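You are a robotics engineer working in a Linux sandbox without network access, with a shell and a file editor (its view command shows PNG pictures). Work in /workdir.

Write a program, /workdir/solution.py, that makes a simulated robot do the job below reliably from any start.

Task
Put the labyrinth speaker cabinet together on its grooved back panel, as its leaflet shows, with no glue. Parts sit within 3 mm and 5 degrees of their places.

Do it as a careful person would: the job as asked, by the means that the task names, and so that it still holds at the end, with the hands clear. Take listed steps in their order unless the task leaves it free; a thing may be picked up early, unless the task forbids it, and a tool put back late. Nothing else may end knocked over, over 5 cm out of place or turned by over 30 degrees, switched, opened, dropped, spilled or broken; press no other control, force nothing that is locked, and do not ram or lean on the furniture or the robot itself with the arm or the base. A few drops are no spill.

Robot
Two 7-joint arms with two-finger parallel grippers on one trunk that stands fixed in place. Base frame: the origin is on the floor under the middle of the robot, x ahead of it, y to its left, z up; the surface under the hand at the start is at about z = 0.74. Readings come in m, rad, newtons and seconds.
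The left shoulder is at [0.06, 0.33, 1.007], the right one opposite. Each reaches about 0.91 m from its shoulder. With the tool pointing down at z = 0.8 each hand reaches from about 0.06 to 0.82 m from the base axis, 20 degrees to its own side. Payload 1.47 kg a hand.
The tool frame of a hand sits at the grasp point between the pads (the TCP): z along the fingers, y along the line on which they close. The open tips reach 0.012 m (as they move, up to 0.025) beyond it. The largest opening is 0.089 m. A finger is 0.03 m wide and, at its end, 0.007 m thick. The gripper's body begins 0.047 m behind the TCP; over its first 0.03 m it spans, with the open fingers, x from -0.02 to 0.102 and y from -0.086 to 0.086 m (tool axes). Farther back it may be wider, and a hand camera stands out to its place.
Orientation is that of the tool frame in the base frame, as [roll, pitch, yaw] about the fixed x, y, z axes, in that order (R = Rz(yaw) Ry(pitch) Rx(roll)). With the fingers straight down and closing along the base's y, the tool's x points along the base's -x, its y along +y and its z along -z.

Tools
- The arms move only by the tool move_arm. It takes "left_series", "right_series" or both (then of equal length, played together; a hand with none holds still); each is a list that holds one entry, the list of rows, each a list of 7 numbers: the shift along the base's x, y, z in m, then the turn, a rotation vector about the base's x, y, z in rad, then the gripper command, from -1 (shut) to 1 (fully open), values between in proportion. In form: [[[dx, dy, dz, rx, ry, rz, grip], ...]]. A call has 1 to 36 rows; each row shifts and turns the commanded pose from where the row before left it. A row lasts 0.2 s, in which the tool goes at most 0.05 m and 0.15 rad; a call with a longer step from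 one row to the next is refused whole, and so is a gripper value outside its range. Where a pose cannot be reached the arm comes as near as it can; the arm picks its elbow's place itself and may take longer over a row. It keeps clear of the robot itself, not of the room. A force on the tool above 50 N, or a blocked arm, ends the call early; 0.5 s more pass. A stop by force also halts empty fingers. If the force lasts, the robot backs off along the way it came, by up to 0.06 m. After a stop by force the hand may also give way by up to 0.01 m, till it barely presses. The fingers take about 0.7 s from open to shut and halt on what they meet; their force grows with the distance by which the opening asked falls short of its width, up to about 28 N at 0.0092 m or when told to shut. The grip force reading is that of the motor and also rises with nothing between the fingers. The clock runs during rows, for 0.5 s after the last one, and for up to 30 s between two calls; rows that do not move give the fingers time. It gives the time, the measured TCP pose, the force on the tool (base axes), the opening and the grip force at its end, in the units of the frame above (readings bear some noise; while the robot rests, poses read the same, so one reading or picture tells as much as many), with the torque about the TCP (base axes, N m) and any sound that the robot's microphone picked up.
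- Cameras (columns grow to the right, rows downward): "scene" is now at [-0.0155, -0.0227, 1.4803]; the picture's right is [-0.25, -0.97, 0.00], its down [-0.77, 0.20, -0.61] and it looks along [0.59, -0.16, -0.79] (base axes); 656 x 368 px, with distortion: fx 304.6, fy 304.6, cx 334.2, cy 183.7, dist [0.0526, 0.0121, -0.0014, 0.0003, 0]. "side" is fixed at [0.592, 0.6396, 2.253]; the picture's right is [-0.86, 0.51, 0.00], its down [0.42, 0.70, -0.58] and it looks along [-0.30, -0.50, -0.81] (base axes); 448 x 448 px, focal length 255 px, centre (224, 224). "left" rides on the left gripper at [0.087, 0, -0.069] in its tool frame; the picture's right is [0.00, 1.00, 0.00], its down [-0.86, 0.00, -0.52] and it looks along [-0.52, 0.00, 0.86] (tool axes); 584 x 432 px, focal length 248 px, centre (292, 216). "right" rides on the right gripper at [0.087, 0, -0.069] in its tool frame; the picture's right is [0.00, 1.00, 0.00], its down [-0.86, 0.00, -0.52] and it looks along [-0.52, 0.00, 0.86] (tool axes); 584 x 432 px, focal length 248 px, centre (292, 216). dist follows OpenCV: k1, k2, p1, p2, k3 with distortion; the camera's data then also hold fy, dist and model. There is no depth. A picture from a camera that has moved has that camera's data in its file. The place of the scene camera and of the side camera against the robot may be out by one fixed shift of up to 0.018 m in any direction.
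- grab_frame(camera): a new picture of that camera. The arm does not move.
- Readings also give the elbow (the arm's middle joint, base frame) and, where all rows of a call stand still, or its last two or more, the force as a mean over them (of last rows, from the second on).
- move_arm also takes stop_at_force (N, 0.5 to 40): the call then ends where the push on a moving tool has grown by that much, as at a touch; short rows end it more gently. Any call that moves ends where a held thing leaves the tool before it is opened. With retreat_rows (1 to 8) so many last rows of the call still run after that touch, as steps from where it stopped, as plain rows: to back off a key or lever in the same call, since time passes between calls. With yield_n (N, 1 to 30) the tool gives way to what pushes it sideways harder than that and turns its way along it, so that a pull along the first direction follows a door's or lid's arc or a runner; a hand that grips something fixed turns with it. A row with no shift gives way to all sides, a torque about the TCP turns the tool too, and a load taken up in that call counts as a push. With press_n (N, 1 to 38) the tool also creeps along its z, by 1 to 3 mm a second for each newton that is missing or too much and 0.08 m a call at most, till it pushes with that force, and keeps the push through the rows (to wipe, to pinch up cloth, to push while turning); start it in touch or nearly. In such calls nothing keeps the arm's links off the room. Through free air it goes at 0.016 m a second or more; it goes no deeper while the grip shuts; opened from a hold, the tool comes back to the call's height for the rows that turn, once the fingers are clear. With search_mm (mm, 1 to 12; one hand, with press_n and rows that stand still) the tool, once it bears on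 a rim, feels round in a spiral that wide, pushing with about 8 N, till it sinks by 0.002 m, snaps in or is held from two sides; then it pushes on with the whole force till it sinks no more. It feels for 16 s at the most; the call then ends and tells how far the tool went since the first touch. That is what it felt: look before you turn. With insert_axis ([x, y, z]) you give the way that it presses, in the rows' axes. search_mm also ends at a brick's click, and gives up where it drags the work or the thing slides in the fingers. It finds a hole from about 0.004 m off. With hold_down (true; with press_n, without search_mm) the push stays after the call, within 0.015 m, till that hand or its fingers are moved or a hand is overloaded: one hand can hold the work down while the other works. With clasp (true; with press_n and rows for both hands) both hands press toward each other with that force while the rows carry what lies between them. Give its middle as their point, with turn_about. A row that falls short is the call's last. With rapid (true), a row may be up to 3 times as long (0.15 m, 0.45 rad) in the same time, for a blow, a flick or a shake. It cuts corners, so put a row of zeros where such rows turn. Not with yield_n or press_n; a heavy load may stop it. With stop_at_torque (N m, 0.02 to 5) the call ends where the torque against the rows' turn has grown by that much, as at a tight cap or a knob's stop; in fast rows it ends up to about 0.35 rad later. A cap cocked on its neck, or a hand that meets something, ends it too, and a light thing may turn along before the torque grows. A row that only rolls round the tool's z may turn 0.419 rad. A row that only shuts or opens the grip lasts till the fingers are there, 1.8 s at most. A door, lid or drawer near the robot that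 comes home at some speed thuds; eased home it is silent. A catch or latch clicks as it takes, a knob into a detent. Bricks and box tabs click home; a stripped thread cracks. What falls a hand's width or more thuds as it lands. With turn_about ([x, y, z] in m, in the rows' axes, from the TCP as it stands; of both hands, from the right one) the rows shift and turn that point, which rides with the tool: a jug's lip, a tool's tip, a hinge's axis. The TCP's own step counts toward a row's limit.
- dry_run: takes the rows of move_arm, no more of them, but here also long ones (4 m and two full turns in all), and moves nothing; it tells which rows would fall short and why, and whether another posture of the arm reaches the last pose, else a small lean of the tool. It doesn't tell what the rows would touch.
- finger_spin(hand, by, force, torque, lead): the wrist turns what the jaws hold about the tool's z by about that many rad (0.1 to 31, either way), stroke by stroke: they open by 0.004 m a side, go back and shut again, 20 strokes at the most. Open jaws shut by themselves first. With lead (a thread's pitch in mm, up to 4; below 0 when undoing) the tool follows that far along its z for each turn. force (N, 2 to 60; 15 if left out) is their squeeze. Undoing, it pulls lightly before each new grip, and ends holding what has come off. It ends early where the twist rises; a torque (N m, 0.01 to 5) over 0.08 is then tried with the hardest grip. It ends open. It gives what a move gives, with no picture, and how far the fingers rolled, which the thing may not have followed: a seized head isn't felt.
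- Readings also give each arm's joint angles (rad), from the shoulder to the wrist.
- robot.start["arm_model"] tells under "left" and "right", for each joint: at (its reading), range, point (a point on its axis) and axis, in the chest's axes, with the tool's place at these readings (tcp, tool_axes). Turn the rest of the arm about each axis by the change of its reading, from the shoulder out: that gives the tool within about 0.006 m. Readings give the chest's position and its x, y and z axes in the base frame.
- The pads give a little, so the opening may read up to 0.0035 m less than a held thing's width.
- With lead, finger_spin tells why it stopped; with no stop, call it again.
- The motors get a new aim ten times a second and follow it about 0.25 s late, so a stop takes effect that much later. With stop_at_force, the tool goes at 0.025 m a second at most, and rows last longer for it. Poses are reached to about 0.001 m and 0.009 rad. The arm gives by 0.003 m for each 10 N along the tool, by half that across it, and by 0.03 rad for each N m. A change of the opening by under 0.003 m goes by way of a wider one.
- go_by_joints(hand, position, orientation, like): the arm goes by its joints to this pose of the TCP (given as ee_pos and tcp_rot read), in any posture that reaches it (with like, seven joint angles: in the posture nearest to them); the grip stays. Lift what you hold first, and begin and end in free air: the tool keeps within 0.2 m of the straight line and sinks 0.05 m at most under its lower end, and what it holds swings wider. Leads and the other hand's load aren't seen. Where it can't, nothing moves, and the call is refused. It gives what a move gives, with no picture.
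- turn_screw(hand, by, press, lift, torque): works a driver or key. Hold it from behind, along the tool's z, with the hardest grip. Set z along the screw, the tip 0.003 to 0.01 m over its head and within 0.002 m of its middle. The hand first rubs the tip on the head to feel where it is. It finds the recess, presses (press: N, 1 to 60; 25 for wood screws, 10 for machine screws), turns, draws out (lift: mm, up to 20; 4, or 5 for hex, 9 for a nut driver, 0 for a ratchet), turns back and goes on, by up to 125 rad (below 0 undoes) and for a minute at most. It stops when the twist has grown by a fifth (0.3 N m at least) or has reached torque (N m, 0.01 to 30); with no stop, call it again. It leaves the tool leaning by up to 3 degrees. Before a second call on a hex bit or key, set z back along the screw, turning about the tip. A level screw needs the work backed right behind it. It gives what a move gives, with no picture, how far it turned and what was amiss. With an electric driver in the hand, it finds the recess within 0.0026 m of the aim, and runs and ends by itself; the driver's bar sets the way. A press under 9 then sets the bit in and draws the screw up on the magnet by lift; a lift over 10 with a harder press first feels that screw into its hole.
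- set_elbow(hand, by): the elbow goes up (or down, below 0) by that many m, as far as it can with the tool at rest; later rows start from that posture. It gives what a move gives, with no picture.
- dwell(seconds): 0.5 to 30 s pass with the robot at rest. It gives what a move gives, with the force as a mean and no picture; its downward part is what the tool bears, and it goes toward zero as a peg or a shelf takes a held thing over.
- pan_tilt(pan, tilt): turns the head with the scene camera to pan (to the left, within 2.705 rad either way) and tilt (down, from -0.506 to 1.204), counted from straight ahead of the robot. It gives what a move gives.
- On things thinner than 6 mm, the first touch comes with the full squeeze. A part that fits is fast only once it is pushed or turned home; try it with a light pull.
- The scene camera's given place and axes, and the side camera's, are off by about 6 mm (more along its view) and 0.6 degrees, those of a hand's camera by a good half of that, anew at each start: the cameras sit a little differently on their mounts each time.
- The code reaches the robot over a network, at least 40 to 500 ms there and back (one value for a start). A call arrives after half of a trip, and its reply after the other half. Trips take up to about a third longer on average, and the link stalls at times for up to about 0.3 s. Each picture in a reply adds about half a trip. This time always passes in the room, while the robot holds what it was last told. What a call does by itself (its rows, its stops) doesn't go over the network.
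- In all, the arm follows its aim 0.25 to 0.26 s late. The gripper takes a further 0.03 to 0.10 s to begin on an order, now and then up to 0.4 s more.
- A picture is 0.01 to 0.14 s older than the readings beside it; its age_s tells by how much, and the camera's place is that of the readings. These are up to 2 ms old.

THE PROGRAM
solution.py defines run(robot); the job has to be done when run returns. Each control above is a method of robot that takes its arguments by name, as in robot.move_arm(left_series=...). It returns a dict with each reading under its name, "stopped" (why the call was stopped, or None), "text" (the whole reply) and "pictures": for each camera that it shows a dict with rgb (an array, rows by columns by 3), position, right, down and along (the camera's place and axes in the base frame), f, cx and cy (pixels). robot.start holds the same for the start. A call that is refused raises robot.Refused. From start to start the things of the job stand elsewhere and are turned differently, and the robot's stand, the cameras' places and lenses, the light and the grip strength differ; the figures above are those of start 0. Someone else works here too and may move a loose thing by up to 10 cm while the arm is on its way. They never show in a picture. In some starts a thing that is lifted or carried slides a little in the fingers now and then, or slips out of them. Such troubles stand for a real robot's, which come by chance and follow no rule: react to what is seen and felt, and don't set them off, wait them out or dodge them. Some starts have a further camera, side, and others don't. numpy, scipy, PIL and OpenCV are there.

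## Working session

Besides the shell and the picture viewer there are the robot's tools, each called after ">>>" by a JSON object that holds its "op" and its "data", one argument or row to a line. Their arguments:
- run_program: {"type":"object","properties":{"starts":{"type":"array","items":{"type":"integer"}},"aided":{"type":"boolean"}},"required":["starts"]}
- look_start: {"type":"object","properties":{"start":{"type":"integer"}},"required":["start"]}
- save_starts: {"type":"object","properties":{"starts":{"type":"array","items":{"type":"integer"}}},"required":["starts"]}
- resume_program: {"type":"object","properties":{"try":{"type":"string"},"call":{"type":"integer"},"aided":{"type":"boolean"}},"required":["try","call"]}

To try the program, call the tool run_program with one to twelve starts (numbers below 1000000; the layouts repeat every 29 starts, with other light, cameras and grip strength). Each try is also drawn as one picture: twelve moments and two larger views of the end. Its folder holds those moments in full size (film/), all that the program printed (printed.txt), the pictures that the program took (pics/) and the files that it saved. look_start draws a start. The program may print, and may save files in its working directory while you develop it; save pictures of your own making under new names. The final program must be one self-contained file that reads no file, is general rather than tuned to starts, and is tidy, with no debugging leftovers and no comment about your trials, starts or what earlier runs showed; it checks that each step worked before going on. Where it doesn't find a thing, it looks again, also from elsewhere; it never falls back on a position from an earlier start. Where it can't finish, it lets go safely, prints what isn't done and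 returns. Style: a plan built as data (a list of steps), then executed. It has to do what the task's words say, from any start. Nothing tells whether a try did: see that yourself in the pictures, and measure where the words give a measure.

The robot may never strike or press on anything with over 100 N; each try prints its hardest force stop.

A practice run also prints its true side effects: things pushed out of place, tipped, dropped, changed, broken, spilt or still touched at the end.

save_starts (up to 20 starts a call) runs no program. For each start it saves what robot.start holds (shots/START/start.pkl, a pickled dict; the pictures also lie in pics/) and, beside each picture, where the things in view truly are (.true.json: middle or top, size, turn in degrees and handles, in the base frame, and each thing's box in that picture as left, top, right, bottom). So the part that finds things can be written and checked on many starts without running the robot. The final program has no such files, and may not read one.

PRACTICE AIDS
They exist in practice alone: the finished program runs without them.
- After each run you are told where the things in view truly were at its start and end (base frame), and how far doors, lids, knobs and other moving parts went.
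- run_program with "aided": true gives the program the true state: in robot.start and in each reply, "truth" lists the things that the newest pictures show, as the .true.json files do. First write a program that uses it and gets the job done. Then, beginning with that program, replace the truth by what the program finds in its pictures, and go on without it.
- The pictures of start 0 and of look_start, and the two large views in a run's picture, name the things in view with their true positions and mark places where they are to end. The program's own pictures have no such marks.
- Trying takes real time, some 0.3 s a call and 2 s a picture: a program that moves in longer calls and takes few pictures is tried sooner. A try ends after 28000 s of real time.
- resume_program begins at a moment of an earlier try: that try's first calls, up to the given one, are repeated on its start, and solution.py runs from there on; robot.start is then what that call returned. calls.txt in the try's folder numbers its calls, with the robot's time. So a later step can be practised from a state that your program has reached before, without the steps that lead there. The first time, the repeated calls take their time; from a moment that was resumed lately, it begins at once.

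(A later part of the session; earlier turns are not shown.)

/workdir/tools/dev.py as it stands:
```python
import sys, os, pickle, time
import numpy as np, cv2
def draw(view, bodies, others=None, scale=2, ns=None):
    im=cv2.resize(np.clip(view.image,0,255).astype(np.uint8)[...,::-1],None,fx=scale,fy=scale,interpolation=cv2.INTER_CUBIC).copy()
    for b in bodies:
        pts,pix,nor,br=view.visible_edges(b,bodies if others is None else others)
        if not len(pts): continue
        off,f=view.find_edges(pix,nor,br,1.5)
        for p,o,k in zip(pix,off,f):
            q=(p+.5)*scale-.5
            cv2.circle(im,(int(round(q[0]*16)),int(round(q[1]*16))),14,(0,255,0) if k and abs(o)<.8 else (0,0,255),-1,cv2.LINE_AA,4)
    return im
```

```bash
cd /workdir; cat src/g_bench.py
```

```text
# ---------------------------------------------------------------- the bench: looking, moving, picking

KIT = [(PANEL, 0.0075, []), (BAFFLE, 0.034, []), (RACK, 0.01, IN_RACK), (BLOCK, 0.01, IN_BLOCK),
       (DAMPER, 0.023, []), (DAMPER, 0.023, [])]
SURVEY_EYES = {'left': [(0.47, 0.01, 1.18), (0.65, 0.19, 1.15), (0.67, 0.37, 1.15)],
               'right': [(0.47, -0.05, 1.18), (0.65, -0.25, 1.15), (0.62, -0.47, 1.15)]}
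SURVEY_SHIFTS = [(0, 0, 0), (-0.05, 0.07, -0.04), (-0.08, -0.07, 0.03)]
# Heading from the arm's bearing, pitch, distance, and where the camera aims beside the panel's middle.
CALIBRATION_LOOKS = [(30, 10, 0.26, (0, 0.11, 0)), (100, 0, 0.17, (0, -0.06, 0)), (170, 15, 0.22, (-0.03, 0.1, 0)),
                     (200, -15, 0.19, (0, 0, 0)), (250, 0, 0.25, (0, -0.11, 0))]
OPEN_AIR_X = 0.77
FAINTEST_DOWEL, PLAIN_DOWEL = 0.2, 0.6


def looking_at(point, heading, pitch, distance):
    """The tool pose whose camera sees the point from that distance, clear of the fingers."""
    axes = spin(UP * heading) @ spin((0, pitch, 0)) @ DOWNWARD
    camera = pose(axes=axes) @ CAMERA_MOUNT
    return pose(point - unit(camera[:3, 2] - 0.2 * camera[:3, 1]) * distance - camera[:3, 3], axes=axes)


class Bench:
    def __init__(self, robot):
        self.robot = robot
        self.arms = [Arm(robot, name, self.report) for name in ('left', 'right')]
        self.bodies, self.missing, self.failed_grasps, self.false_finds = [], [], [], []
        self.panel = self.clutter = None

    def report(self, reply):
        for arm in self.arms:
            arm.read(reply)

    def other(self, arm):
        return self.arms[arm is self.arms[0]]

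    def riders(self, body):
        return [other for other in self.bodies if other.carrier is body]

    # -------- moving

    def bulk(self, arm):
        """Points on the hand and its load, in the tool frame."""
        points = gripper_points(WIDEST if arm.grip > 0.07 else 0.03)
        return np.vstack([points, apply(arm.load.T, arm.load.shape.corners)]) if arm.load else points

    def above_all(self, arm, T):
        """The pose raised till the hand and its load pass over everything, and within reach."""
        points = self.bulk(arm)
        tops = [apply(b.where(), b.shape.corners)[:, 2].max() for b in self.bodies if not b.in_hand()]
        lack = max(tops + [0.81]) + 0.02 - apply(T, points)[:, 2].min()
        return arm.within_reach(raised(T, max(lack, 0)))

    def route(self, arm, goal):
        """The paths up, over and down to a pose, which turn only where there is room."""
        start, end = self.above_all(arm, arm.aim), self.above_all(arm, goal)
        turning = np.linalg.norm(gap(start, end)[1]) > 0.4
        limit = OPEN_AIR_X - np.linalg.norm(self.bulk(arm)[:, :2], axis=1).max()
        first, last = [shifted(T, AXES[0] * min(limit - T[0, 3], 0) * turning) for T in (start, end)]
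        rise = arm.line(arm.aim, start, 0.02) + [start] + arm.line(start, first)
        over = [self.above_all(arm, T) for T in arm.swing(first, last)] or [last]
        return rise, over, arm.line(last, end) + [end] + arm.line(end, goal, 0.02)

    def travel(self, arm, goal, alone=True):
        if alone:
            self.park(self.other(arm))
        rise, over, sink = self.route(arm, goal)
        stop = None
        if not (arm.at_ease() or arm.load) or not arm.can_follow(rise + over + sink):
            first, last = [arm.within_reach(raised(T, max(0.98 - T[2, 3], 0)), 0.02) for T in (rise[-1], over[-1])]
            stop = arm.send(rise + arm.line(rise[-1], first)) or arm.fly(last)
            rise, over, sink = self.route(arm, goal)
        stop = stop or arm.send(rise + over + sink)
        if stop:
            self.failed_grasps.append((arm, goal))
            raise Trouble(f'the {arm.name} arm did not get there: {stop}')

    def park(self, arm):
        if np.linalg.norm(gap(arm.aim, arm.parking)[0]) > 0.1:
            self.travel(arm, arm.parking, alone=False)

    def bad_luck(self, arm, tools):
        """An extra cost for tool poses near those that have failed."""
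        cost = np.zeros(tools.shape[:-2])
        for hand, T in self.failed_grasps:
            near = np.linalg.norm(tools[..., :3, 3] - T[:3, 3], axis=-1) < 0.09
            cost += 3 * (hand is arm) * near * (np.abs(tools[..., :3, :3] - T[:3, :3]).max((-1, -2)) < 0.15)
        return cost

    # -------- looking

    def picture(self, arm):
        return View(arm, self.robot.grab_frame(camera=arm.name)['pictures'][arm.name], self.arms)

    def look(self, arm, T, alone=True):
        self.travel(arm, self.above_all(arm, arm.within_reach(T, 0.02)), alone)
        return self.picture(arm)

    def survey(self, aside=(0, 0, 0)):
        """Pictures of the whole table from above."""
        views = []
        for arm in self.arms:
            if not arm.load:
                arm.grip = WIDEST
                axes = spin(UP * arm.side * 90 * DEG) @ spin((0, 20 * DEG, 0)) @ DOWNWARD
                views += [self.look(arm, pose(eye - axes @ CAMERA_MOUNT[:3, 3] + aside, axes=axes))
                          for eye in SURVEY_EYES[arm.name]]
        return views

    def calibrate(self):
        """Finds how each camera sits on its hand, by looking at the panel from all round."""
        views, middle = [], self.panel.T[:3, 3]
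        for arm in self.arms[::-1]:
            for turn, pitch, distance, aside in CALIBRATION_LOOKS:
                heading = arm.bearing(pose(middle, axes=DOWNWARD)) + arm.side * turn * DEG
                views.append(self.look(arm, looking_at(middle + spin(UP * heading) @ aside, heading, pitch * DEG, distance)))
        fit(self.panel, views, self.bodies, ON_TABLE, (12, 10, 8, 6, 4, 3, 2, 1.5, 1.5), self.arms)
        checks = [fit(replace(self.panel), [view], self.bodies, SEATED * 1e-2, (1.5,)) for view in views]
        if min(check.support for check in checks if check.count > 100) < 0.45:
            raise Trouble('does not show alike from all sides', self.panel)

    def search(self, body, riders, views, area=BENCH):
        """Looks for a body that stands as before, at any place and turn. Tells whether it was found."""
        shape = composite(body.shape, [(r.shape, r.T) for r in riders]) if riders else body.shape
        sights = [Sight(view, self.bodies) for view in views]
        step = np.clip(shape.half.max() / 12, 5 * MM, 8 * MM)
        poses, scores = climb(shape, scatter(shape, body.T[:3, :3], body.T[2, 3], sights, step, area), sights, step)
        if not len(poses) or scores[0] < 0.4:
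            return False
        body.T = poses[0]
        self.bodies += [body] + riders
        fit(body, views, self.bodies, reaches=(4, 3, 2, 1.5))
        return True

    def find_kit(self):
        """Looks for the whole kit, if need be anew from elsewhere."""
        for aside in SURVEY_SHIFTS:
            try:
                return self.make_out_kit(self.survey(aside))
            except Trouble as trouble:
                print(trouble)
                self.bodies = []
        raise Trouble('the kit cannot be found')

    def make_out_kit(self, views):
        for arm in self.arms:
            arm.mount = CAMERA_MOUNT.copy()
            warmth = np.concatenate([view.warmth[:245].ravel() for view in views if view.arm is arm])
            arm.cast = np.median(warmth[np.abs(warmth) < 0.3])
        for shape, height, riders in KIT:
            body = Body(shape, pose(UP * (TABLE + height)))
            if not self.search(body, [Body(s, T.copy(), body, SEATED if s is DOWEL else ON_TABLE) for s, T in riders], views):
                raise Trouble(f'found no {shape.name}')
            if shape is PANEL:
                self.panel = body
                fit(body, views, self.bodies, ON_TABLE, (8, 6, 4, 3, 2), self.arms)
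                self.calibrate()
            if shape is BAFFLE:
                self.bodies.append(Body(REST, body.T @ UNDER_BAFFLE))
        self.clutter = Clutter([Sight(view, self.bodies) for view in views])

    def refit(self, body, views, least=0.5):
        """Corrects a body's pose by the pictures; it is missing if they do not show it there."""
        before = body.T.copy()
        for reaches in ((5, 3, 2, 1.5, 1.5), (14, 10, 7, 5, 3, 2, 1.5, 1.5)):
            body.T = before.copy()
            if fit(body, views, self.bodies, body.play, reaches).support >= least:
                return
        body.T = before
        raise Trouble('is not where it was', body)

    def sight_dowel(self, part, view):
        """Corrects the pose of a dowel that lies loose by a close picture."""
        others, free = [b for b in self.bodies if b is not part], part.play is FREE
        sights = [Sight(v, others) for v in (view, *part.sightings)[:4 if free else 1]]
        turned = [turned_about(part.T[:3, 3], UP * yaw) @ part.T for yaw in np.arange(0, np.pi if not free else 0.1, 0.15)]
        nearby = np.array([shifted(T, s * MM) for T in turned for s in grid(range(-20, 21, 2), range(-20, 21, 2), [0])])
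        poses, scores = climb(DOWEL, nearby, sights, 3 * MM, ANY_WAY if free else LEVEL, 10)
        if scores[0] < FAINTEST_DOWEL * len(sights):
            raise Astray('is not where it was', part)
        part.T = min(poses[0] @ np.array(FLIPS), key=lambda T: np.linalg.norm(gap(T, part.T)[1]))
    def check_hold(self, part, views):
        """Corrects a held part's pose by the pictures, allowing that it has slid."""
        before, fits = part.T, []
        downhill = unit(-part.carrier.T[2, :3] * (1, 0, 1))
        for slide in np.r_[0, 3:16:1.5] * MM:
            part.T = start = shifted(before, downhill * slide)
            result = fit(part, views, self.bodies, IN_HAND * (1, 1, 1, 5 if part.shape is BAFFLE else 1, 1, 1), (8, 5, 3, 2, 1.5, 1.5))
            doubt = 0.06 * (slide > 0) + min(40 * np.linalg.norm(gap(start, part.T)[0]), 0.15)
            fits.append((result.merit - doubt, result.support, part.T))
        _, support, part.T = max(fits, key=lambda entry: entry[0])
        if support < (0.5 if part.shape is DOWEL else 0.6):
            part.T = before
            raise Astray('has moved in the fingers', part)

    # -------- finding things again

    def look_around(self, point):
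        """Pictures of a place from three sides."""
        arm = min((a for a in self.arms if not a.load), key=lambda a: np.linalg.norm(point - a.shoulder))
        arm.grip = WIDEST
        bearing = arm.bearing(pose(point, axes=DOWNWARD))
        looks = [looking_at(point, bearing + arm.side * turn * DEG, pitch * DEG, 0.28)
                 for turn, pitch in ((70, 12), (165, 0), (260, 12))]
        return [self.look(arm, T) for T in looks[::1 if arm.joints[6] < 0 else -1]]

    def lose(self, body):
        riders = self.riders(body)
        body.pass_to(None)
        self.bodies = [b for b in self.bodies if b is not body and b not in riders]
        self.missing.append((body, riders))

    def audit(self, views, point, suspect=None):
        """Corrects the poses of all that stands near the point, and gives up as missing what is not there."""
        for body in sorted(self.bodies, key=lambda b: b.carrier is not None):
            faint = body.shape is REST or (body.shape is DOWEL and getattr(body.carrier, 'shape', None) is not BLOCK)
            far = np.linalg.norm((body.where()[:3, 3] - point)[:2]) > 0.16
            if faint or far or body not in self.bodies or body.in_hand():
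                continue
            before = body.T
            result = fit(body, views, self.bodies, body.play, (3, 2, 1.5))
            if result.count < 100 or result.support < 0.6:
                body.T = before
            if result.count >= 60 and result.support < (0.6 if body is suspect else 0.35):
                self.lose(body)

    def guesses(self, part, views, area):
        """The likeliest poses of a fallen part with their scores: first those lying flat, then those leaning."""
        shape, sights, last = part.shape, [Sight(view, self.bodies) for view in views], part.T[None]
        terrain, step = Terrain(self.bodies), np.clip(shape.half.max() / 8, 3 * MM, 12 * MM)
        for leaning, spacing in ((False, step), (True, 1.5 * step)):
            places = grid(np.arange(*area[:, 0], spacing), np.arange(*area[:, 1], spacing))
            poses = strew(shape, terrain, sights, places[self.clutter.depth_at(places) < 0.004], spacing, leaning)
            if shape is DOWEL:
                yield climb(shape, poses, sights, step, ANY_WAY if leaning else LEVEL, 60)
            else:
                yield climb(shape, np.concatenate([poses, last]), sights, step, ANY_WAY, 60)

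    def search_fallen(self, part, views, area):
        """Looks for a board or damper that may lie in any way. Tells whether it was found."""
        shape, terrain, fits = part.shape, Terrain(self.bodies), []
        for poses, scores in self.guesses(part, views, area):
            for T, score in zip(poses[scores > 0.2][:4], scores):
                for flip in [flip for flip in FLIPS if (T @ flip)[2, 2] > 0] if shape is BAFFLE else FLIPS[:1]:
                    part.T = T @ flip
                    for play, bonus in ((FREE, 0), (ON_TABLE, 0.04)):
                        result = fit(part, views, self.bodies, play, (5, 3, 2, 1.5, 1.5))
                        if result.support > 0.55:
                            fits.append((result.merit + 0.2 * score + bonus, result.support, part.T, play))
                        part.T = terrain.bedded(shape, part.T)
            fits.sort(key=lambda entry: -entry[0])
            if fits and fits[0][1] > 0.8:
                break
        if fits:
            part.T, part.play = fits[0][2:]
            part.T[2, 3] = max(part.T[2, 3], TABLE + shape.depth_below(part.T))
            self.find_holes(part, views)
        return bool(fits)

    def search_dowel(self, part, views, area):
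        """Looks for a dowel that may have dropped back into its block, or may lie anywhere."""
        for block, (_, T) in [(b, hole) for b in self.bodies if b.shape is BLOCK for hole in IN_BLOCK]:
            empty = all(np.linalg.norm(gap(T, rider.T)[0]) > 0.01 for rider in self.riders(block))
            result = fit(Body(DOWEL, T, block), views, self.bodies, SEATED, (2, 1.5))
            if empty and result.count > 60 and result.support > 0.75:
                part.T, part.carrier, part.play = T, block, SEATED
                return True
        best = FAINTEST_DOWEL
        for (poses, scores), play, trust in zip(self.guesses(part, views, area), (ON_TABLE, FREE), (1, 0.8)):
            scores = trust * scores / 3 * (poses[:, 2, 3] < TABLE + 0.068)
            for place in self.false_finds:
                scores[np.linalg.norm(poses[:, :3, 3] - place, axis=1) < 0.012] *= 0.6
            if len(poses) and scores.max() > best:
                part.T, part.play, best = poses[scores.argmax()], play, scores.max()
            if best > PLAIN_DOWEL:
                break
        return best > FAINTEST_DOWEL

    def find_holes(self, part, views):
        """Turns the pose of a long wall over if its holes are on the other edge, and tells whether it did."""
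        same, other = [sum(view.hole_darkness(part, part.where(view.tools) @ flip, self.bodies) for view in views)
                       for flip in FLIPS[::2]]
        if part.shape is LONG_WALL and other > same:
            part.T = part.T @ FLIPS[2]
            return True
        return False

    def seek(self, views, area):
        """Searches an area in the pictures for all that is missing."""
        for body, riders in list(self.missing):
            last = body.T
            if body.shape not in HANDLING:
                found = self.search(body, riders, views, area)
            elif found := (self.search_dowel if body.shape is DOWEL else self.search_fallen)(body, views, area):
                body.sightings = tuple(views)
                self.bodies += [body] + riders
            if found:
                self.missing.remove((body, riders))
            else:
                body.T = last

    def withdraw(self, arm):
        """Takes a hand up and out of the work."""
        if not arm.load and arm.grip < arm.opening - 3 * MM:
            arm.set_grip(min(arm.opening + 0.01, WIDEST))
        if self.above_all(arm, arm.aim)[2, 3] > arm.aim[2, 3] + MM:
            arm.feel(arm.within_reach(backed(arm.aim, 0.02)), 12)
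            arm.move(self.above_all(arm, arm.aim))

    def unload(self, arm):
        """Sets down what a hand holds, however that lies in the fingers."""
        self.withdraw(arm)
        if arm.load:
            self.set_down(arm.load, self.free_stands(arm.load)[0], blind=True)

    def recover(self, trouble):
        """After a setback, clears the hands and finds out anew where things are."""
        body = trouble and trouble.body
        if isinstance(trouble, (Astray, Blocked)) and body.in_hand():
            self.unload(body.carrier)
        elif isinstance(trouble, Blocked):
            return self.dig_out(body)
        elif body in self.bodies and body.shape is DOWEL and body.sightings:
            self.false_finds.append(body.T[:3, 3])
        if body in self.bodies and (isinstance(trouble, Astray) or (body.shape is DOWEL and not body.carrier)):
            self.lose(body)
        for arm in self.arms:
            self.withdraw(arm)
        if body and not self.missing:
            point = np.r_[body.where()[:2, 3], TABLE + 0.03]
            self.audit(self.look_around(point), point, body)
        return self.find_missing()

    def find_missing(self):
        """Looks where things were last, then all over the table, then into the cabinet and under the baffle."""
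        for _ in range(2):
            if self.missing:
                self.search_around(self.missing[0][0].T[:2, 3])
        for aside in SURVEY_SHIFTS:
            if self.missing:
                self.seek(self.survey(aside), BENCH)
        for end in (-0.06, 0.06):
            if self.missing and self.panel in self.bodies:
                self.search_around(apply(self.panel.T, (end, 0, 0))[:2])
        for baffle in [b for b in self.bodies if b.shape is BAFFLE and self.missing and self.panel in self.bodies]:
            before = replace(baffle)
            self.put_aside(baffle, before)
            self.search_around(before.where()[:2, 3])
        if self.missing:
            raise Trouble('is nowhere to be seen', self.missing[0][0])

    def search_around(self, place):
        point = np.r_[place, TABLE + 0.03]
        views = self.look_around(point)
        self.seek(views, np.clip(place + np.array([[-0.13], [0.13]]), *BENCH))
        self.audit(views, point)

    def dig_out(self, part):
        """Takes away whatever keeps the fingers from a part, and sets the part down in the open."""
        clearing = Body(CLEARING, pose(part.where()[:3, 3]))
        for other in Planner(self, part, [[part.where()]]).in_the_way() + [part]:
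            self.put_aside(other, clearing)

    def clear_hands(self):
        for task, arm in [(task, arm) for task in (self.unload, self.park) for arm in self.arms]:
            try:
                task(arm)
            except (Trouble, self.robot.Refused) as trouble:
                print(f'The {arm.name} hand is not clear: {trouble}')

    # -------- picking and setting down

    def close_on(self, arm, part, grasp):
        """From the look at a part to holding it."""
        tool = part.where() @ grasp.T
        arm.move(backed(tool, 0.035), still=0)
        stopped = arm.feel(tool, 6) or arm.settle(tool, min(grasp.width / 12, MM), tries=3) or arm.set_grip(0)
        if stopped or not -4.5 * MM < arm.opening - grasp.width < 2 * MM + grasp.slack:
            self.failed_grasps.append((arm, tool))
            arm.set_grip(grasp.opening)
            arm.feel(arm.within_reach(backed(tool, 0.06)), 12)
            raise Trouble('does not come between the fingers', part)
        if isinstance(part.carrier, Arm):
            part.carrier.load = None
        for dowel in [b for b in self.bodies if b.shape is DOWEL and b.carrier is part.carrier is self.panel]:
            if dowel is not part and dowel.distance_from(part) < -MM:
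                dowel.pass_to(part)
        part.pass_to(arm)
        nominal = inverse(grasp.T)
        shift, turn = gap(nominal, part.T)
        part.T = pose(nominal[:3, 3] + shift * (1, 0, 1), axes=spin(turn * (0, 1, 0)) @ nominal[:3, :3])
        arm.load, arm.grasp = part, grasp

    def pick(self, part, arm, grasp, symmetry):
        """Picks a part up, unless a close look shows it so far off that the grasp has to be chosen anew."""
        part.T = part.T @ symmetry
        arm.grip, expected = grasp.opening, part.where()
        self.travel(arm, arm.within_reach(backed(expected @ grasp.T, 0.075)))
        view = self.picture(arm)
        if part.carrier:
            self.refit(part.carrier, [view])
        if part.shape is not DOWEL:
            self.refit(part, [view, *part.sightings])
        elif not part.carrier:
            self.sight_dowel(part, view)
        shift, turn = gap(expected, part.where())
        if np.linalg.norm(shift) > 6 * MM or np.linalg.norm(turn) > 8 * DEG:
            return
        self.close_on(arm, part, grasp)
        part.play, part.sightings = ON_TABLE, ()
        if arm.feel(arm.within_reach(raised(arm.aim, 0.016), 0.002), 15):
            raise Trouble('is caught', part)

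    def release(self, arm):
        """Opens the fingers a little and draws them back along themselves."""
        arm.set_grip(max(arm.grasp.width, arm.opening) + 0.01)
        arm.feel(backed(arm.aim, 0.012), 8)
        arm.move(arm.within_reach(backed(arm.aim, 0.06)))

    def free_stands(self, part, *avoid):
        """Poses at which a part could stand clear of all else: the baffle on its rest or the rack, if it can."""
        shape, found = part.shape, []
        others = [b for b in self.bodies if part not in (b, b.carrier)] + [Body(CABINET, self.panel.T), *avoid]
        floors = [(apply(b.where(), grid(*[np.linspace(-1, 1, 9)] * 2, [1]) * (b.shape.half - (0.02, 0.02, 0))), b)
                  for base in (REST, RACK) for b in others if b.shape is base and shape is BAFFLE]
        floors.append((grid(np.arange(0.33, 0.7, 0.03), np.arange(-0.39, 0.4, 0.03), [TABLE]), None))
        for places, base in floors:
            for stance, yaw in [(stance, yaw) for stance in HANDLING[shape].stances for yaw in np.arange(6) * 30 * DEG]:
                poses = np.array([pose(p + UP * shape.depth_below(stance), yaw) @ stance for p in places])
                points = apply(poses, shape.skin[::1 + len(shape.skin) // 300])
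                room = np.min([box_distance(points, b.where(), b.shape.half).min(1) for b in others if b is not base]
                              + [-self.clutter.depth_at(points).max(1), points[..., 0].min(1) - 0.27], axis=0)
                aside = np.linalg.norm(places[:, :2] - (base.where()[:2, 3] if base else (0.46, 0)), axis=1)
                merit = 3 * np.minimum(room, 0.07) - aside * (6 if base else 0.5)
                found += list(distinct(shape, poses[room > 0.025], merit[room > 0.025], 3, 0.1)[0])
            if found:
                return found
        raise Trouble('has no free place to be set down on', part)

    def set_down(self, part, stand, blind=False):
        arm = part.carrier
        self.travel(arm, self.above_all(arm, stand @ inverse(part.T)))
        if not blind and part.shape is not DOWEL:
            self.check_hold(part, [self.picture(arm)])
        tool = stand @ inverse(part.T)
        arm.move(raised(tool, 0.05 if blind else 0.015))
        arm.feel(raised(tool, -0.004), 3)
        arm.let_go()
        self.release(arm)
        part.T = pose(np.r_[part.T[:2, 3], stand[2, 3]], axes=stand[:3, :3])

    def hand_over(self, part, grasp, offer):
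        giver, taker = part.carrier, self.other(part.carrier)
        self.travel(giver, offer @ inverse(part.T))
        taker.grip = grasp.opening
        self.travel(taker, backed(part.where() @ grasp.T, 0.12), alone=False)
        taker.move(backed(part.where() @ grasp.T, 0.07))
        self.check_hold(part, [self.picture(taker), self.picture(giver)])
        self.close_on(taker, part, grasp)
        giver.set_grip(giver.grasp.opening)
        giver.move(backed(giver.aim, 0.1))

    def deliver(self, part, entries, fitting=True):
        """Gets the part into a hand that can take it through one of the entries, and returns that one's index."""
        for _ in range(8):
            planner = Planner(self, part, entries, fitting)
            if not isinstance(part.carrier, Arm):
                self.pick(part, *planner.choose_pick())
                continue
            move, symmetry, target = planner.choose_move()
            part.T = part.T @ inverse(symmetry)
            if move == 'enter':
                return target
            if move == 'set down':
                self.set_down(part, target)
            else:
                self.hand_over(part, *target)
        raise Trouble('does not come into the right grasp', part)

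    def make_room(self, parts):
        """With both hands free, puts aside those of the parts that reach into the space of the cabinet."""
        for part in sorted(parts, key=lambda b: -b.where()[2, 3]):
            if part.distance_from(Body(CABINET, self.panel.T)) < 0.015 and not any(arm.load for arm in self.arms):
                self.put_aside(part)

    def put_aside(self, part, *avoid):
        stands = self.free_stands(part, *avoid)
        self.set_down(part, stands[self.deliver(part, [[T] for T in stands], fitting=False)])
```

```bash
cd /workdir; cat src/h_steps.py; cat exp/trace.py
```

```text
# ---------------------------------------------------------------- putting parts in their places

PRESS_DOWN = dict(insert_axis=[0, 0, -1])
MOST_SETBACKS = 8


class Fitting:
    """A way to put a part in its seat. Poses here are those of the part, relative to the seat."""
    play, obstructions = SEATED, ()

    def __init__(self, bench, part, step):
        self.bench, self.part, self.step = bench, part, step
        self.place = step.seat
        self.arm = None

    def seat(self):
        return self.bench.panel.T @ self.place

    def tool(self, T):
        return self.seat() @ T @ inverse(self.part.T)

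    def offset(self):
        return inverse(self.seat()) @ self.part.where()

    def carry_out(self):
        self.prepare()
        entry = self.bench.deliver(self.part, [[self.seat() @ T for T in entry] for entry in self.entries()])
        self.arm = self.part.carrier
        try:
            self.put(entry)
            self.arm.let_go()
        except Astray:
            if self.arm.load or np.linalg.norm(self.offset()[:2, 3]) > 0.015:
                raise
        self.bench.release(self.arm)
        self.part.carrier, self.part.T, self.part.play = self.bench.panel, self.place.copy(), self.play
        for dowel in self.bench.riders(self.part):
            dowel.pass_to(self.bench.panel)
        self.check()
        if not self.step.holds(self.bench, self.part):
            raise Trouble('does not sit in its place', self.part)

    def prepare(self):
        self.bench.make_room([b for b in self.bench.bodies if b is not self.part and not b.carrier
                              and (b.sightings or b.shape in self.obstructions)])

    def look(self):
        view = self.bench.picture(self.arm)
        self.bench.check_hold(self.part, [view])
        self.bench.refit(self.bench.panel, [view])
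        return view

    def come_over(self, T):
        """Brings the part over the pose T, and looks."""
        self.bench.travel(self.arm, self.bench.above_all(self.arm, self.tool(T)))
        self.look()
        self.arm.move(self.bench.above_all(self.arm, self.tool(T)), still=0)

    def check(self):
        """Measures how the part sits, once the fingers are off it."""
        view = self.bench.picture(self.arm)
        self.bench.refit(self.bench.panel, [view])
        self.bench.refit(self.part, [view])


class Dropping(Fitting):
    """A damper is lowered between two dividers."""
    play = SEATED * (1, 4, 2, 2, 2, 8)

    def entries(self):
        return [[np.eye(4)]]

    def put(self, entry):
        self.come_over(np.eye(4))
        for aside in (0, 0, 1, -1, 2, -2):
            self.arm.feel(self.tool(pose((0, 0, 0.06))), 5)
            self.look()
            self.arm.settle(self.tool(pose((aside * MM, 0, 0.057))), 0.4 * MM)
            self.arm.feel(self.tool(pose((aside * MM, 0, -0.003))), 4)
            if self.offset()[2, 3] < 2 * MM:
                return
            self.arm.feel(raised(self.arm.aim, 0.06 - self.offset()[2, 3]), 8)
        raise Trouble('does not take the damper', self.bench.panel)


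class Tilting(Fitting):
    """A part comes down tilted, so that one edge of it finds its way in first, and is then pressed
    through a row of stations into its seat, which lies depth deeper. Heights count from the rim."""
    sides, before = (1, -1), ()
    asides = ((0, 0), (0, 0), (-1.5, 0), (1.5, 0), (0, 1), (0, -1))
    precision, enough = 0.35 * MM, 3 * MM

    def entries(self):
        return [[self.tilted(side, self.stations[0], 0), np.eye(4)] for side in self.sides]

    def descend(self, T):
        """Sinks the part to just over the pose, and finds out whether it has slid in the fingers."""
        self.arm.feel(self.tool(raised(T, 3 * MM)), 3)
        self.look()

    def press(self, poses, force=4, still=3):
        """Leads the part through the poses, all at its present height, while pushing it down."""
        tools = [self.tool(T) for T in poses]
        path = [T for a, b in zip([self.arm.aim] + tools, tools) for T in self.arm.line(a, b, 0.005) + [b] * 2]
        self.arm.send(path, still, press_n=force, **PRESS_DOWN)

    def sunk(self):
        return self.depth - self.heights().min()

    def work_in(self, target):
        self.press([target(station, -self.sunk()) for station in self.stations[1:]])
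        return self.sunk() > 3 * MM

    def put(self, entry):
        arm, side = self.arm, self.sides[entry]
        route = self.before + self.stations[:1]
        self.come_over(self.tilted(side, route[0], 6 * MM))
        arm.move(self.tool(self.tilted(side, route[0], 0.016)), still=0)
        for aside in self.asides:
            def target(station, height):
                return shifted(self.tilted(side, station, height), np.r_[aside, 0] * MM)

            self.descend(target(route[0], 2 * MM))
            for station in route:
                if arm.settle(self.tool(target(station, 2 * MM)), self.precision, 1.3 * self.part.shape.half.max()):
                    raise Trouble(f'is not clear for the {self.part.shape.name}', self.bench.panel)
            arm.feel(self.tool(target(self.stations[0], -5 * MM)), 1.5)
            if self.work_in(target):
                self.press([], 9, 10)
                if self.heights().mean() < self.enough:
                    return
            arm.feel(raised(arm.aim, max(self.sunk(), 0) + 6 * MM), 12)
        raise Trouble(f'does not take the {self.part.shape.name}', self.bench.panel)


class Slotting(Tilting):
    """A board slides till its lowest edge meets the side of its groove, and is then set upright.
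    Stations: along, across (mm), roll, pitch (degrees)."""
    depth, precision = 6 * MM, 0.6 * MM

    def tilted(self, side, station, height):
        along, across, roll, pitch = station
        corner = self.part.shape.half * (1, side, -1)
        return (pose((along * MM, side * across * MM, self.depth + height))
                @ turned_about(corner, (0, pitch * DEG, 0)) @ turned_about(corner, (-side * roll * DEG, 0, 0)))

    def heights(self):
        return apply(self.offset(), self.part.shape.corners[::2])[:, 2] + self.part.shape.half[2]


class DividerSlotting(Slotting):
    stations = ((-2, -1.5, 12, 0), (-2, 1, 12, 0), (-2, 0.3, 0, 0), (1, 0, 0, 0), (0, 0, 0, 0))


class ShortWallSlotting(Slotting):
    stations = ((0, -2, 12, 0), (0, 1, 12, 0), (0, 0, 0, 0))
    obstructions = (BAFFLE,)


class LongWallSlotting(ShortWallSlotting):
    """It leans outwards, and first squares the ends of the boards that already stand."""
    sides = (1,)
    before = ((-1.5, 5, 12, 1),)
    stations = ((-1.5, -1.5, 12, 1), (1, -1.5, 12, 1), (0.3, 0.7, 12, 0), (0, 0, 0, 0))

    def look(self):
        if self.bench.find_holes(self.part, [super().look()]):
            raise Trouble('is upside down', self.part)


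class Pegging(Tilting):
    """A dowel, which the fingers hide, leans along the wall and slides to the rim of its hole.
    Stations: along (mm), pitch (degrees)."""
    depth, enough = 16 * MM, 12 * MM
    stations = ((-2, 16), (0.7, 16), (0.3, 0), (0, 0))

    def tilted(self, side, station, height):
        along, pitch = station
        corner = DOWEL.half * (side, 0, -1)
        return pose((side * along * MM, 0, self.depth + height)) @ turned_about(corner, (0, side * pitch * DEG, 0))

    def entries(self):
        return [[self.tilted(side, self.stations[0], 0), self.tilted(side, self.stations[-1], 0)] for side in self.sides]

    def heights(self):
        T = self.offset()
        return np.array([T[2, 3] - DOWEL.depth_below(T) + DOWEL.half[2]])

    def look(self):
        bench, view = self.bench, self.bench.picture(self.arm)
        bench.refit(bench.panel, [view])
        mouth = Body(MOUTH, pose(np.r_[self.step.seat[:2, 3], 31.5 * MM]), bench.panel)
        fit(mouth, [view], [b for b in bench.bodies if b.shape is not LONG_WALL], MOUTH_PLAY, (4, 3, 2, 1.5))
        self.place = pose(np.r_[mouth.T[:2, 3], self.step.seat[2, 3]])

    def descend(self, T):
        self.arm.feel(self.tool(raised(T, 0.012)), 3)
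        self.look()
        if self.arm.feel(self.tool(T), 1.5):
            self.part.T = self.part.T @ pose((0, 0, self.depth - self.heights()[0] - 0.5 * MM))
            self.arm.feel(raised(self.arm.aim, 2 * MM), 8)

    def check(self):
        """Pushes the dowel home with the shut fingertips, and takes its height from where they stop."""
        arm = self.arm
        arm.set_grip(0)
        top = pose(apply(self.seat(), (0, 0, DOWEL.half[2])) + UP * finger_reach(0), axes=tool_axes(heading_of(arm.T)))
        arm.move(raised(top, 0.018))
        if arm.feel(raised(top, -6 * MM), 3):
            arm.send([], still=5, press_n=8)
        excess = arm.T[2, 3] - top[2, 3]
        arm.move(raised(arm.aim, 0.03))
        if excess < -2.5 * MM:
            raise Astray('is not in its hole', self.part)
        self.part.T = raised(self.part.T, excess)


class Capping(Tilting):
    """The baffle comes down with its free end raised, catches the two dowels by the hand, and is
    laid flat. Stations: along (mm), pitch (degrees)."""
    play, depth, sides = FREE, 14 * MM, (1,)
    stations = ((2, 10), (0, 0))
    # For each end, its stations and the height (mm) under which its dowels have entered.
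    ends = ((((1.5, 10), (-0.8, 10)), 11), (((0, 5), (0, 2)), 9))
    shakes = ((0, 0), (0.7, -0.2), (-0.7, 0.2), (0, 0.5), (0, -0.5), (1, 0.3), (-1, -0.3))

    def tilted(self, side, station, height):
        along, pitch = station
        return pose((along * MM, 0, self.depth + height)) @ turned_about((0.088, 0, -0.006), (0, pitch * DEG, 0))

    def heights(self):
        return apply(self.offset(), [(0.088, 0, -0.006), (-0.085, 0, -0.006)])[:, 2] + 0.006

    def work_in(self, target):
        """Shakes one end after the other, across (mm) and round (degrees), till it sinks."""
        for end, (stations, entered) in enumerate(self.ends):
            for across, yaw in self.shakes:
                shake = pose((0, across * MM, 0)) @ turned_about((0.085, 0, 0), UP * yaw * DEG)
                self.press([shake @ target(station, -self.sunk()) for station in stations])
                if self.heights()[end] < entered * MM:
                    break
            else:
                return False
        return super().work_in(target)

    def inspect(self):
        middle = self.seat()[:3, 3]
        views = self.bench.look_around(middle)
        self.bench.audit(views, middle)
        if set(undone(self.bench)) - {self.step}:
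            raise Trouble('the cabinet is not as it was left')
        return views

    def prepare(self):
        """Inspects the cabinet while it is open, as the baffle will hide it."""
        self.inspect()

    def look(self):
        self.bench.check_hold(self.part, [self.bench.picture(self.arm)])

    def check(self):
        self.bench.refit(self.part, self.inspect(), 0.7)


@dataclass(eq=False)
class Step:
    name: str
    shape: Shape
    seat: np.ndarray
    fitting: type

    def holds(self, bench, part):
        """Whether the part sits in this step's seat."""
        shift, turn = gap(self.seat, part.T)
        return (part.shape is self.shape and part.carrier is bench.panel
                and np.linalg.norm(shift) < 2.5 * MM and np.linalg.norm(turn) < 4 * DEG)

    def done(self, bench):
        return any(self.holds(bench, part) for part in bench.bodies)


def seat(x, y, z, yaw=0):
    return pose(np.array([x, y, z]) * MM, yaw * DEG)


PLAN = [
    Step('first divider', DIVIDER, seat(-38, -18.8, 31.5, 90), DividerSlotting),
    Step('second divider', DIVIDER, seat(12, 18.8, 31.5, -90), DividerSlotting),
    Step('third divider', DIVIDER, seat(62, -18.8, 31.5, 90), DividerSlotting),
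    Step('first damper', DAMPER, seat(-13, 0, 30.5), Dropping),
    Step('second damper', DAMPER, seat(37, 0, 30.5), Dropping),
    Step('first short wall', SHORT_WALL, seat(-109, 0, 31.5, 90), ShortWallSlotting),
    Step('second short wall', SHORT_WALL, seat(109, 0, 31.5, -90), ShortWallSlotting),
    Step('first long wall', LONG_WALL, seat(0, -69, 31.5, 180), LongWallSlotting),
    Step('second long wall', LONG_WALL, seat(0, 69, 31.5), LongWallSlotting),
    Step('first dowel', DOWEL, seat(-85, -69, 60.5), Pegging),
    Step('second dowel', DOWEL, seat(85, -69, 60.5), Pegging),
    Step('third dowel', DOWEL, seat(85, 69, 60.5), Pegging),
    Step('fourth dowel', DOWEL, seat(-85, 69, 60.5), Pegging),
    Step('baffle', BAFFLE, seat(0, 0, 67.5), Capping),
]


def carry_out(bench, step):
    """Takes the part that is most in the way, or else the nearest one, to the step's seat."""
    for held in [arm.load for arm in bench.arms if arm.load and arm.load.shape is not step.shape]:
        bench.put_aside(held)
    loose = [b for b in bench.bodies if b.shape is step.shape and not any(s.holds(bench, b) for s in PLAN)]
    part = min(loose, key=lambda b: (not isinstance(b.carrier, Arm), b.carrier is not bench.panel,
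                                     not b.sightings, b.where()[0, 3]))
    step.fitting(bench, part, step).carry_out()


def undone(bench):
    return [step for step in PLAN if not step.done(bench)]


def assemble(bench):
    """Works through the plan. After a setback it finds out how things stand, and goes on from there."""
    setback, setbacks = None, dict.fromkeys(PLAN, 0)
    while setback or undone(bench):
        step = (undone(bench) or PLAN[-1:])[0]
        try:
            if setback or bench.missing:
                bench.recover(setback)
                setback = None
            else:
                carry_out(bench, step)
        except Trouble as trouble:
            print(f'{step.name}: {trouble}')
            setback = trouble
            setbacks[step] += 1
            if setbacks[step] > MOST_SETBACKS:
                raise


def run(robot):
    bench = Bench(robot)
    for stage in (Bench.find_kit, assemble):
        try:
            stage(bench)
        except (Trouble, robot.Refused) as trouble:
            print(f'Cannot go on: {trouble}')
            break
    bench.clear_hands()
    names = ', '.join(step.name for step in undone(bench))
    print(f'Not done: {names}' if names else 'The cabinet is assembled.')


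# ================= development tracing (not part of the final program)
import sys, time, pickle, traceback, os, json
sys.path.insert(0, '/workdir/tools')
from dev import draw
np.set_printoptions(suppress=True, precision=1, linewidth=220)
LOG = open('log.txt', 'w', buffering=1)
STATE = dict(calls=0, t=0.0, pic=0, bench=None, t0=time.time())
SHAPES = {s.name: s for s in (PANEL, BAFFLE, DIVIDER, SHORT_WALL, LONG_WALL, DAMPER, DOWEL, BLOCK, RACK, REST, MOUTH)}


def log(*a):
    print(f"[{STATE['calls']:4d} {STATE['t']:5.0f}s {time.time() - STATE['t0']:4.0f}r]", *a, file=LOG)


def fmt(T):
    return f"{T[:3, 3] * 1000} {Rotation.from_matrix(T[:3, :3]).as_euler('xyz', degrees=True)}"


class Proxy:
    def __init__(self, robot):
        self._r = robot; self.start = robot.start; self.Refused = robot.Refused

    def __getattr__(self, name):
        def call(**k):
            STATE['calls'] += 1
            try: r = getattr(self._r, name)(**k)
            except self.Refused as e:
                STATE['calls'] -= 1; log('   REFUSED', name, str(e)[:250]); raise
            STATE['t'] = r.get('time_s', STATE['t'])
            if name == 'dry_run':
                if 'fall short' in r['text']: log('   dry:', r['text'][:260].replace('\n', ' '))
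            elif name != 'grab_frame':
                extra = [l[:150] for l in r['text'].split('\n') if not l.startswith(('left_', 'right_', 'time_s', 'chest', 'head', 'left joints', 'right joints'))]
                opts = {a: b for a, b in k.items() if a in ('press_n', 'stop_at_force', 'search_mm')}
                hand = k.get('hand') or ('left' if 'left_series' in k else 'right')
                if extra or name == 'go_by_joints' or 'press_n' in k:
                    b = STATE['bench']; arm = b.arms[hand == 'right']; b.report(r)
                    rel = fmt(inverse(STATE['fitting'].seat()) @ arm.load.where()) if arm.load and STATE.get('fitting') else fmt(arm.T)
                    log('   ', name, hand, opts, rel, 'F', arm.force, 'op', round(arm.opening * 1e3, 1), [e[:70] for e in extra], arm.joints if name != 'move_arm' else '')
            if 'truth' in r: STATE['truth'] = r['truth']
            return r
        return call


def dump_state(b):
    def ref(c): return None if c is None else c.name if isinstance(c, Arm) else b.bodies.index(c) if c in b.bodies else None
    return dict(bodies=[(x.shape.name, x.T.copy(), ref(x.carrier)) for x in b.bodies], clutter=None if b.clutter is None else b.clutter.depth,
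                arms={a.name: dict(mount=a.mount.copy(), cast=a.cast, T=a.T.copy(), opening=a.opening, grip=a.grip, joints=a.joints) for a in b.arms})


def load_state(b, d):
    b.bodies = [Body(SHAPES[n], T) for n, T, _ in d['bodies']]
    for x, (_, _, c) in zip(b.bodies, d['bodies']):
        x.carrier = None if c is None else b.arms[c == 'right'] if isinstance(c, str) else b.bodies[c]
    b.missing = []
    for x in b.bodies:
        if x.carrier and x.carrier.shape is PANEL: x.play = Dropping.play if x.shape is DAMPER else SEATED
        elif x.carrier and x.shape is DOWEL: x.play = SEATED
    b.panel = next((x for x in b.bodies if x.shape is PANEL), None)
    if d['clutter'] is not None:
        b.clutter = Clutter.__new__(Clutter); b.clutter.depth = d['clutter']
    for a in b.arms:
        e = d['arms'][a.name]; a.mount, a.cast, a.grip = e['mount'], e['cast'], e['grip']


def wrap_method(cls, name, before=None, after=None):
    f = getattr(cls, name)
    def g(self, *a, **k):
        if before: before(self, *a, **k)
        r = f(self, *a, **k)
        if after: after(self, r, *a, **k)
        return r
    setattr(cls, name, g)


def _pic(self, view, arm):
    STATE['pic'] += 1; view.n = STATE['pic']
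    os.makedirs('v', exist_ok=True)
    d = dump_state(self); d['clutter'] = None
    d.update(arm=arm.name, tools=view.tools, f=view.focal, centre=view.centre, calls=STATE['calls'], truth=STATE.get('truth'))
    pickle.dump(d, open(f'v/{view.n:03d}.pkl', 'wb'))
    cv2.imwrite(f'v/{view.n:03d}.png', view.image.astype(np.uint8)[..., ::-1])


_fit = fit
def fit(body, views, others, play=ON_TABLE, reaches=(6, 4, 3, 2, 1.5, 1.5), calibrate=()):
    before = body.T.copy()
    r = _fit(body, views, others, play, reaches, calibrate)
    s, t = gap(before, body.T)
    if len(reaches) > 1 and not STATE.get('quiet'):
        log(f'  fit {body.shape.name} v{[v.n for v in views]} r{reaches[0]} sup {r.support:.2f}/{r.count} moved {s * 1000} {t / DEG}', '' if body.carrier else '-> ' + fmt(body.T))
    return r


wrap_method(Bench, '__init__', after=lambda self, r, *a: STATE.update(bench=self))
wrap_method(Bench, 'picture', after=_pic)
wrap_method(Bench, 'calibrate', after=lambda self, r: [log('  mount', a.name, fmt(inverse(CAMERA_MOUNT) @ a.mount)) for a in self.arms])
wrap_method(Bench, 'pick', before=lambda self, p, arm, g, s: log(f' pick {p.shape.name} {arm.name} at', fmt(p.where()), 'grasp', fmt(g.T), 'spare', round(float(arm.spare_reach(p.where() @ s @ g.T)), 3), 'wrist', round(float(arm.wrist_angle(p.where() @ s @ g.T)), 2)))
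wrap_method(Bench, 'close_on', after=lambda self, r, arm, p, g: log('  holds', round(arm.opening * 1e3, 1), 'F', arm.force, 'q', arm.joints))
wrap_method(Planner, 'choose_move', after=lambda self, r: log(' move', r[0], r[2] if r[0] == 'enter' else fmt(r[2]) if r[0] == 'set down' else fmt(r[2][1]), 'value', round(float(self.value[self.part.carrier][-1]), 1)))
wrap_method(Fitting, '__init__', after=lambda self, r, *a: STATE.update(fitting=self))
for _c in (Dropping, Tilting):
    wrap_method(_c, 'put', after=lambda self, r, e: log('  leave', fmt(self.offset()), 'q', self.arm.joints))
for _c in (Fitting, Pegging, Capping):
    wrap_method(_c, 'check', after=lambda self, r: log('  SEATED', fmt(inverse(self.step.seat) @ self.part.T)))
wrap_method(Pegging, 'descend', after=lambda self, r, T: log('  dowel in hand', fmt(self.part.T), 'hole', (self.place - self.step.seat)[:2, 3] * 1e3))

def nearest_truth(p):
    key = p.shape.name.split()[0]
    ts = STATE.get('truth') or []
    ts = ts.get('things', []) if isinstance(ts, dict) else ts
    ts = [t for t in ts if key in t['name'] and 'block' not in t['name']]
    if not ts: return ''
    t = min(ts, key=lambda t: np.linalg.norm(t['centre'] - p.where()[:3, 3]))
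    return f"TRUE {np.array(t['centre']) * 1e3} yaw {t.get('yaw')} tilt {t.get('tilt')}"


def quietly(name, after):
    f = getattr(Bench, name)
    def g(self, *a, **k):
        STATE['quiet'] = True; T = a[0].T.copy() if isinstance(a[0], Body) else None; r = 'raised'; t = time.time()
        try:
            r = f(self, *a, **k); return r
        finally:
            STATE['quiet'] = False; after(self, r, T, time.time() - t, *a)
    setattr(Bench, name, g)
quietly('check_hold', lambda self, r, T, t, p, views: log(f'  hold {p.shape.name} v{[v.n for v in views]} moved', gap(T, p.T)[0] * 1e3, gap(T, p.T)[1] / DEG, r or '', f'sup {_fit(replace(p), views, [b for b in self.bodies if b is not p], IN_HAND * 1e-3, (1.5,)).support:.2f}'))
for _n in ('search_fallen', 'search_dowel'): quietly(_n, lambda self, r, T, t, p, views, area: log(f'  FALLEN {p.shape.name} v{[v.n for v in views]} from', fmt(T), '->', r and fmt(p.T), f'{t:.0f}s', r is True and ('free' if p.play is FREE else 'flat', round(float((rate(DOWEL, p.where()[None], [Sight(v, self.bodies) for v in views], 0)[0] if p.shape is DOWEL else _fit(replace(p), views, [b for b in self.bodies if b is not p], SEATED * 1e-2, (1.5,)).support)), 2)), nearest_truth(p)))
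_audit = Bench.audit
def audit(self, views, point, *a):
    STATE['quiet'] = True
    try: _audit(self, views, point, *a)
    finally: STATE['quiet'] = False
    rs = []
    for b in self.bodies:
        if not isinstance(b.carrier, Arm):
            T = b.T; rs.append((b, _fit(b, views, self.bodies, SEATED, (3, 2, 1.5)))); b.T = T
    log('  audit', [v.n for v in views], ' '.join(f'{b.shape.name[:3]}{r.support:.2f}/{r.count}' for b, r in rs if r.count > 15))
Bench.audit = audit
wrap_method(Bench, 'sight_dowel', after=lambda self, r, p, v: log('  sighted', v.n, fmt(p.T), rate(DOWEL, p.T[None], [Sight(v, [b for b in self.bodies if b is not p])], 0) * 10, nearest_truth(p)))
wrap_method(Bench, 'recover', before=lambda self, t: log('RECOVER', type(t).__name__, t))
wrap_method(Bench, 'lose', before=lambda self, b: log('  LOSE', b.shape.name, fmt(b.where())))
wrap_method(Planner, 'in_the_way', after=lambda self, r: log('  DIG', [(b.shape.name, (b.where()[:3, 3] * 1e3).round().tolist()) for b in r]))
wrap_method(Bench, 'put_aside', before=lambda self, p, *a: log('  ASIDE', p.shape.name))
_carry_out = carry_out
def carry_out(bench, step):
    log('STEP', step.name); STATE['fitting'] = None
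    pickle.dump(dump_state(bench), open(f'state_{STATE["calls"]:04d}_{PLAN.index(step)}.pkl', 'wb'))
    return _carry_out(bench, step)


_run = run
def run(robot):
    try:
        if os.path.exists('/workdir/exp/resume.txt') and robot.start['time_s'] > 0:
            path = open('/workdir/exp/resume.txt').read().strip()
            d = pickle.load(open(path, 'rb'))
            STATE['calls'], first = map(int, os.path.basename(path)[6:-4].split('_'))
            Bench.find_kit = lambda self: load_state(self, d)
        _run(Proxy(robot))
    except BaseException:
        log(traceback.format_exc())
        print(traceback.format_exc()[-300:])
    log('END')
    pickle.dump(dump_state(STATE['bench']), open(f'state_{STATE["calls"]:04d}_{len(PLAN)}.pkl', 'wb'))
```

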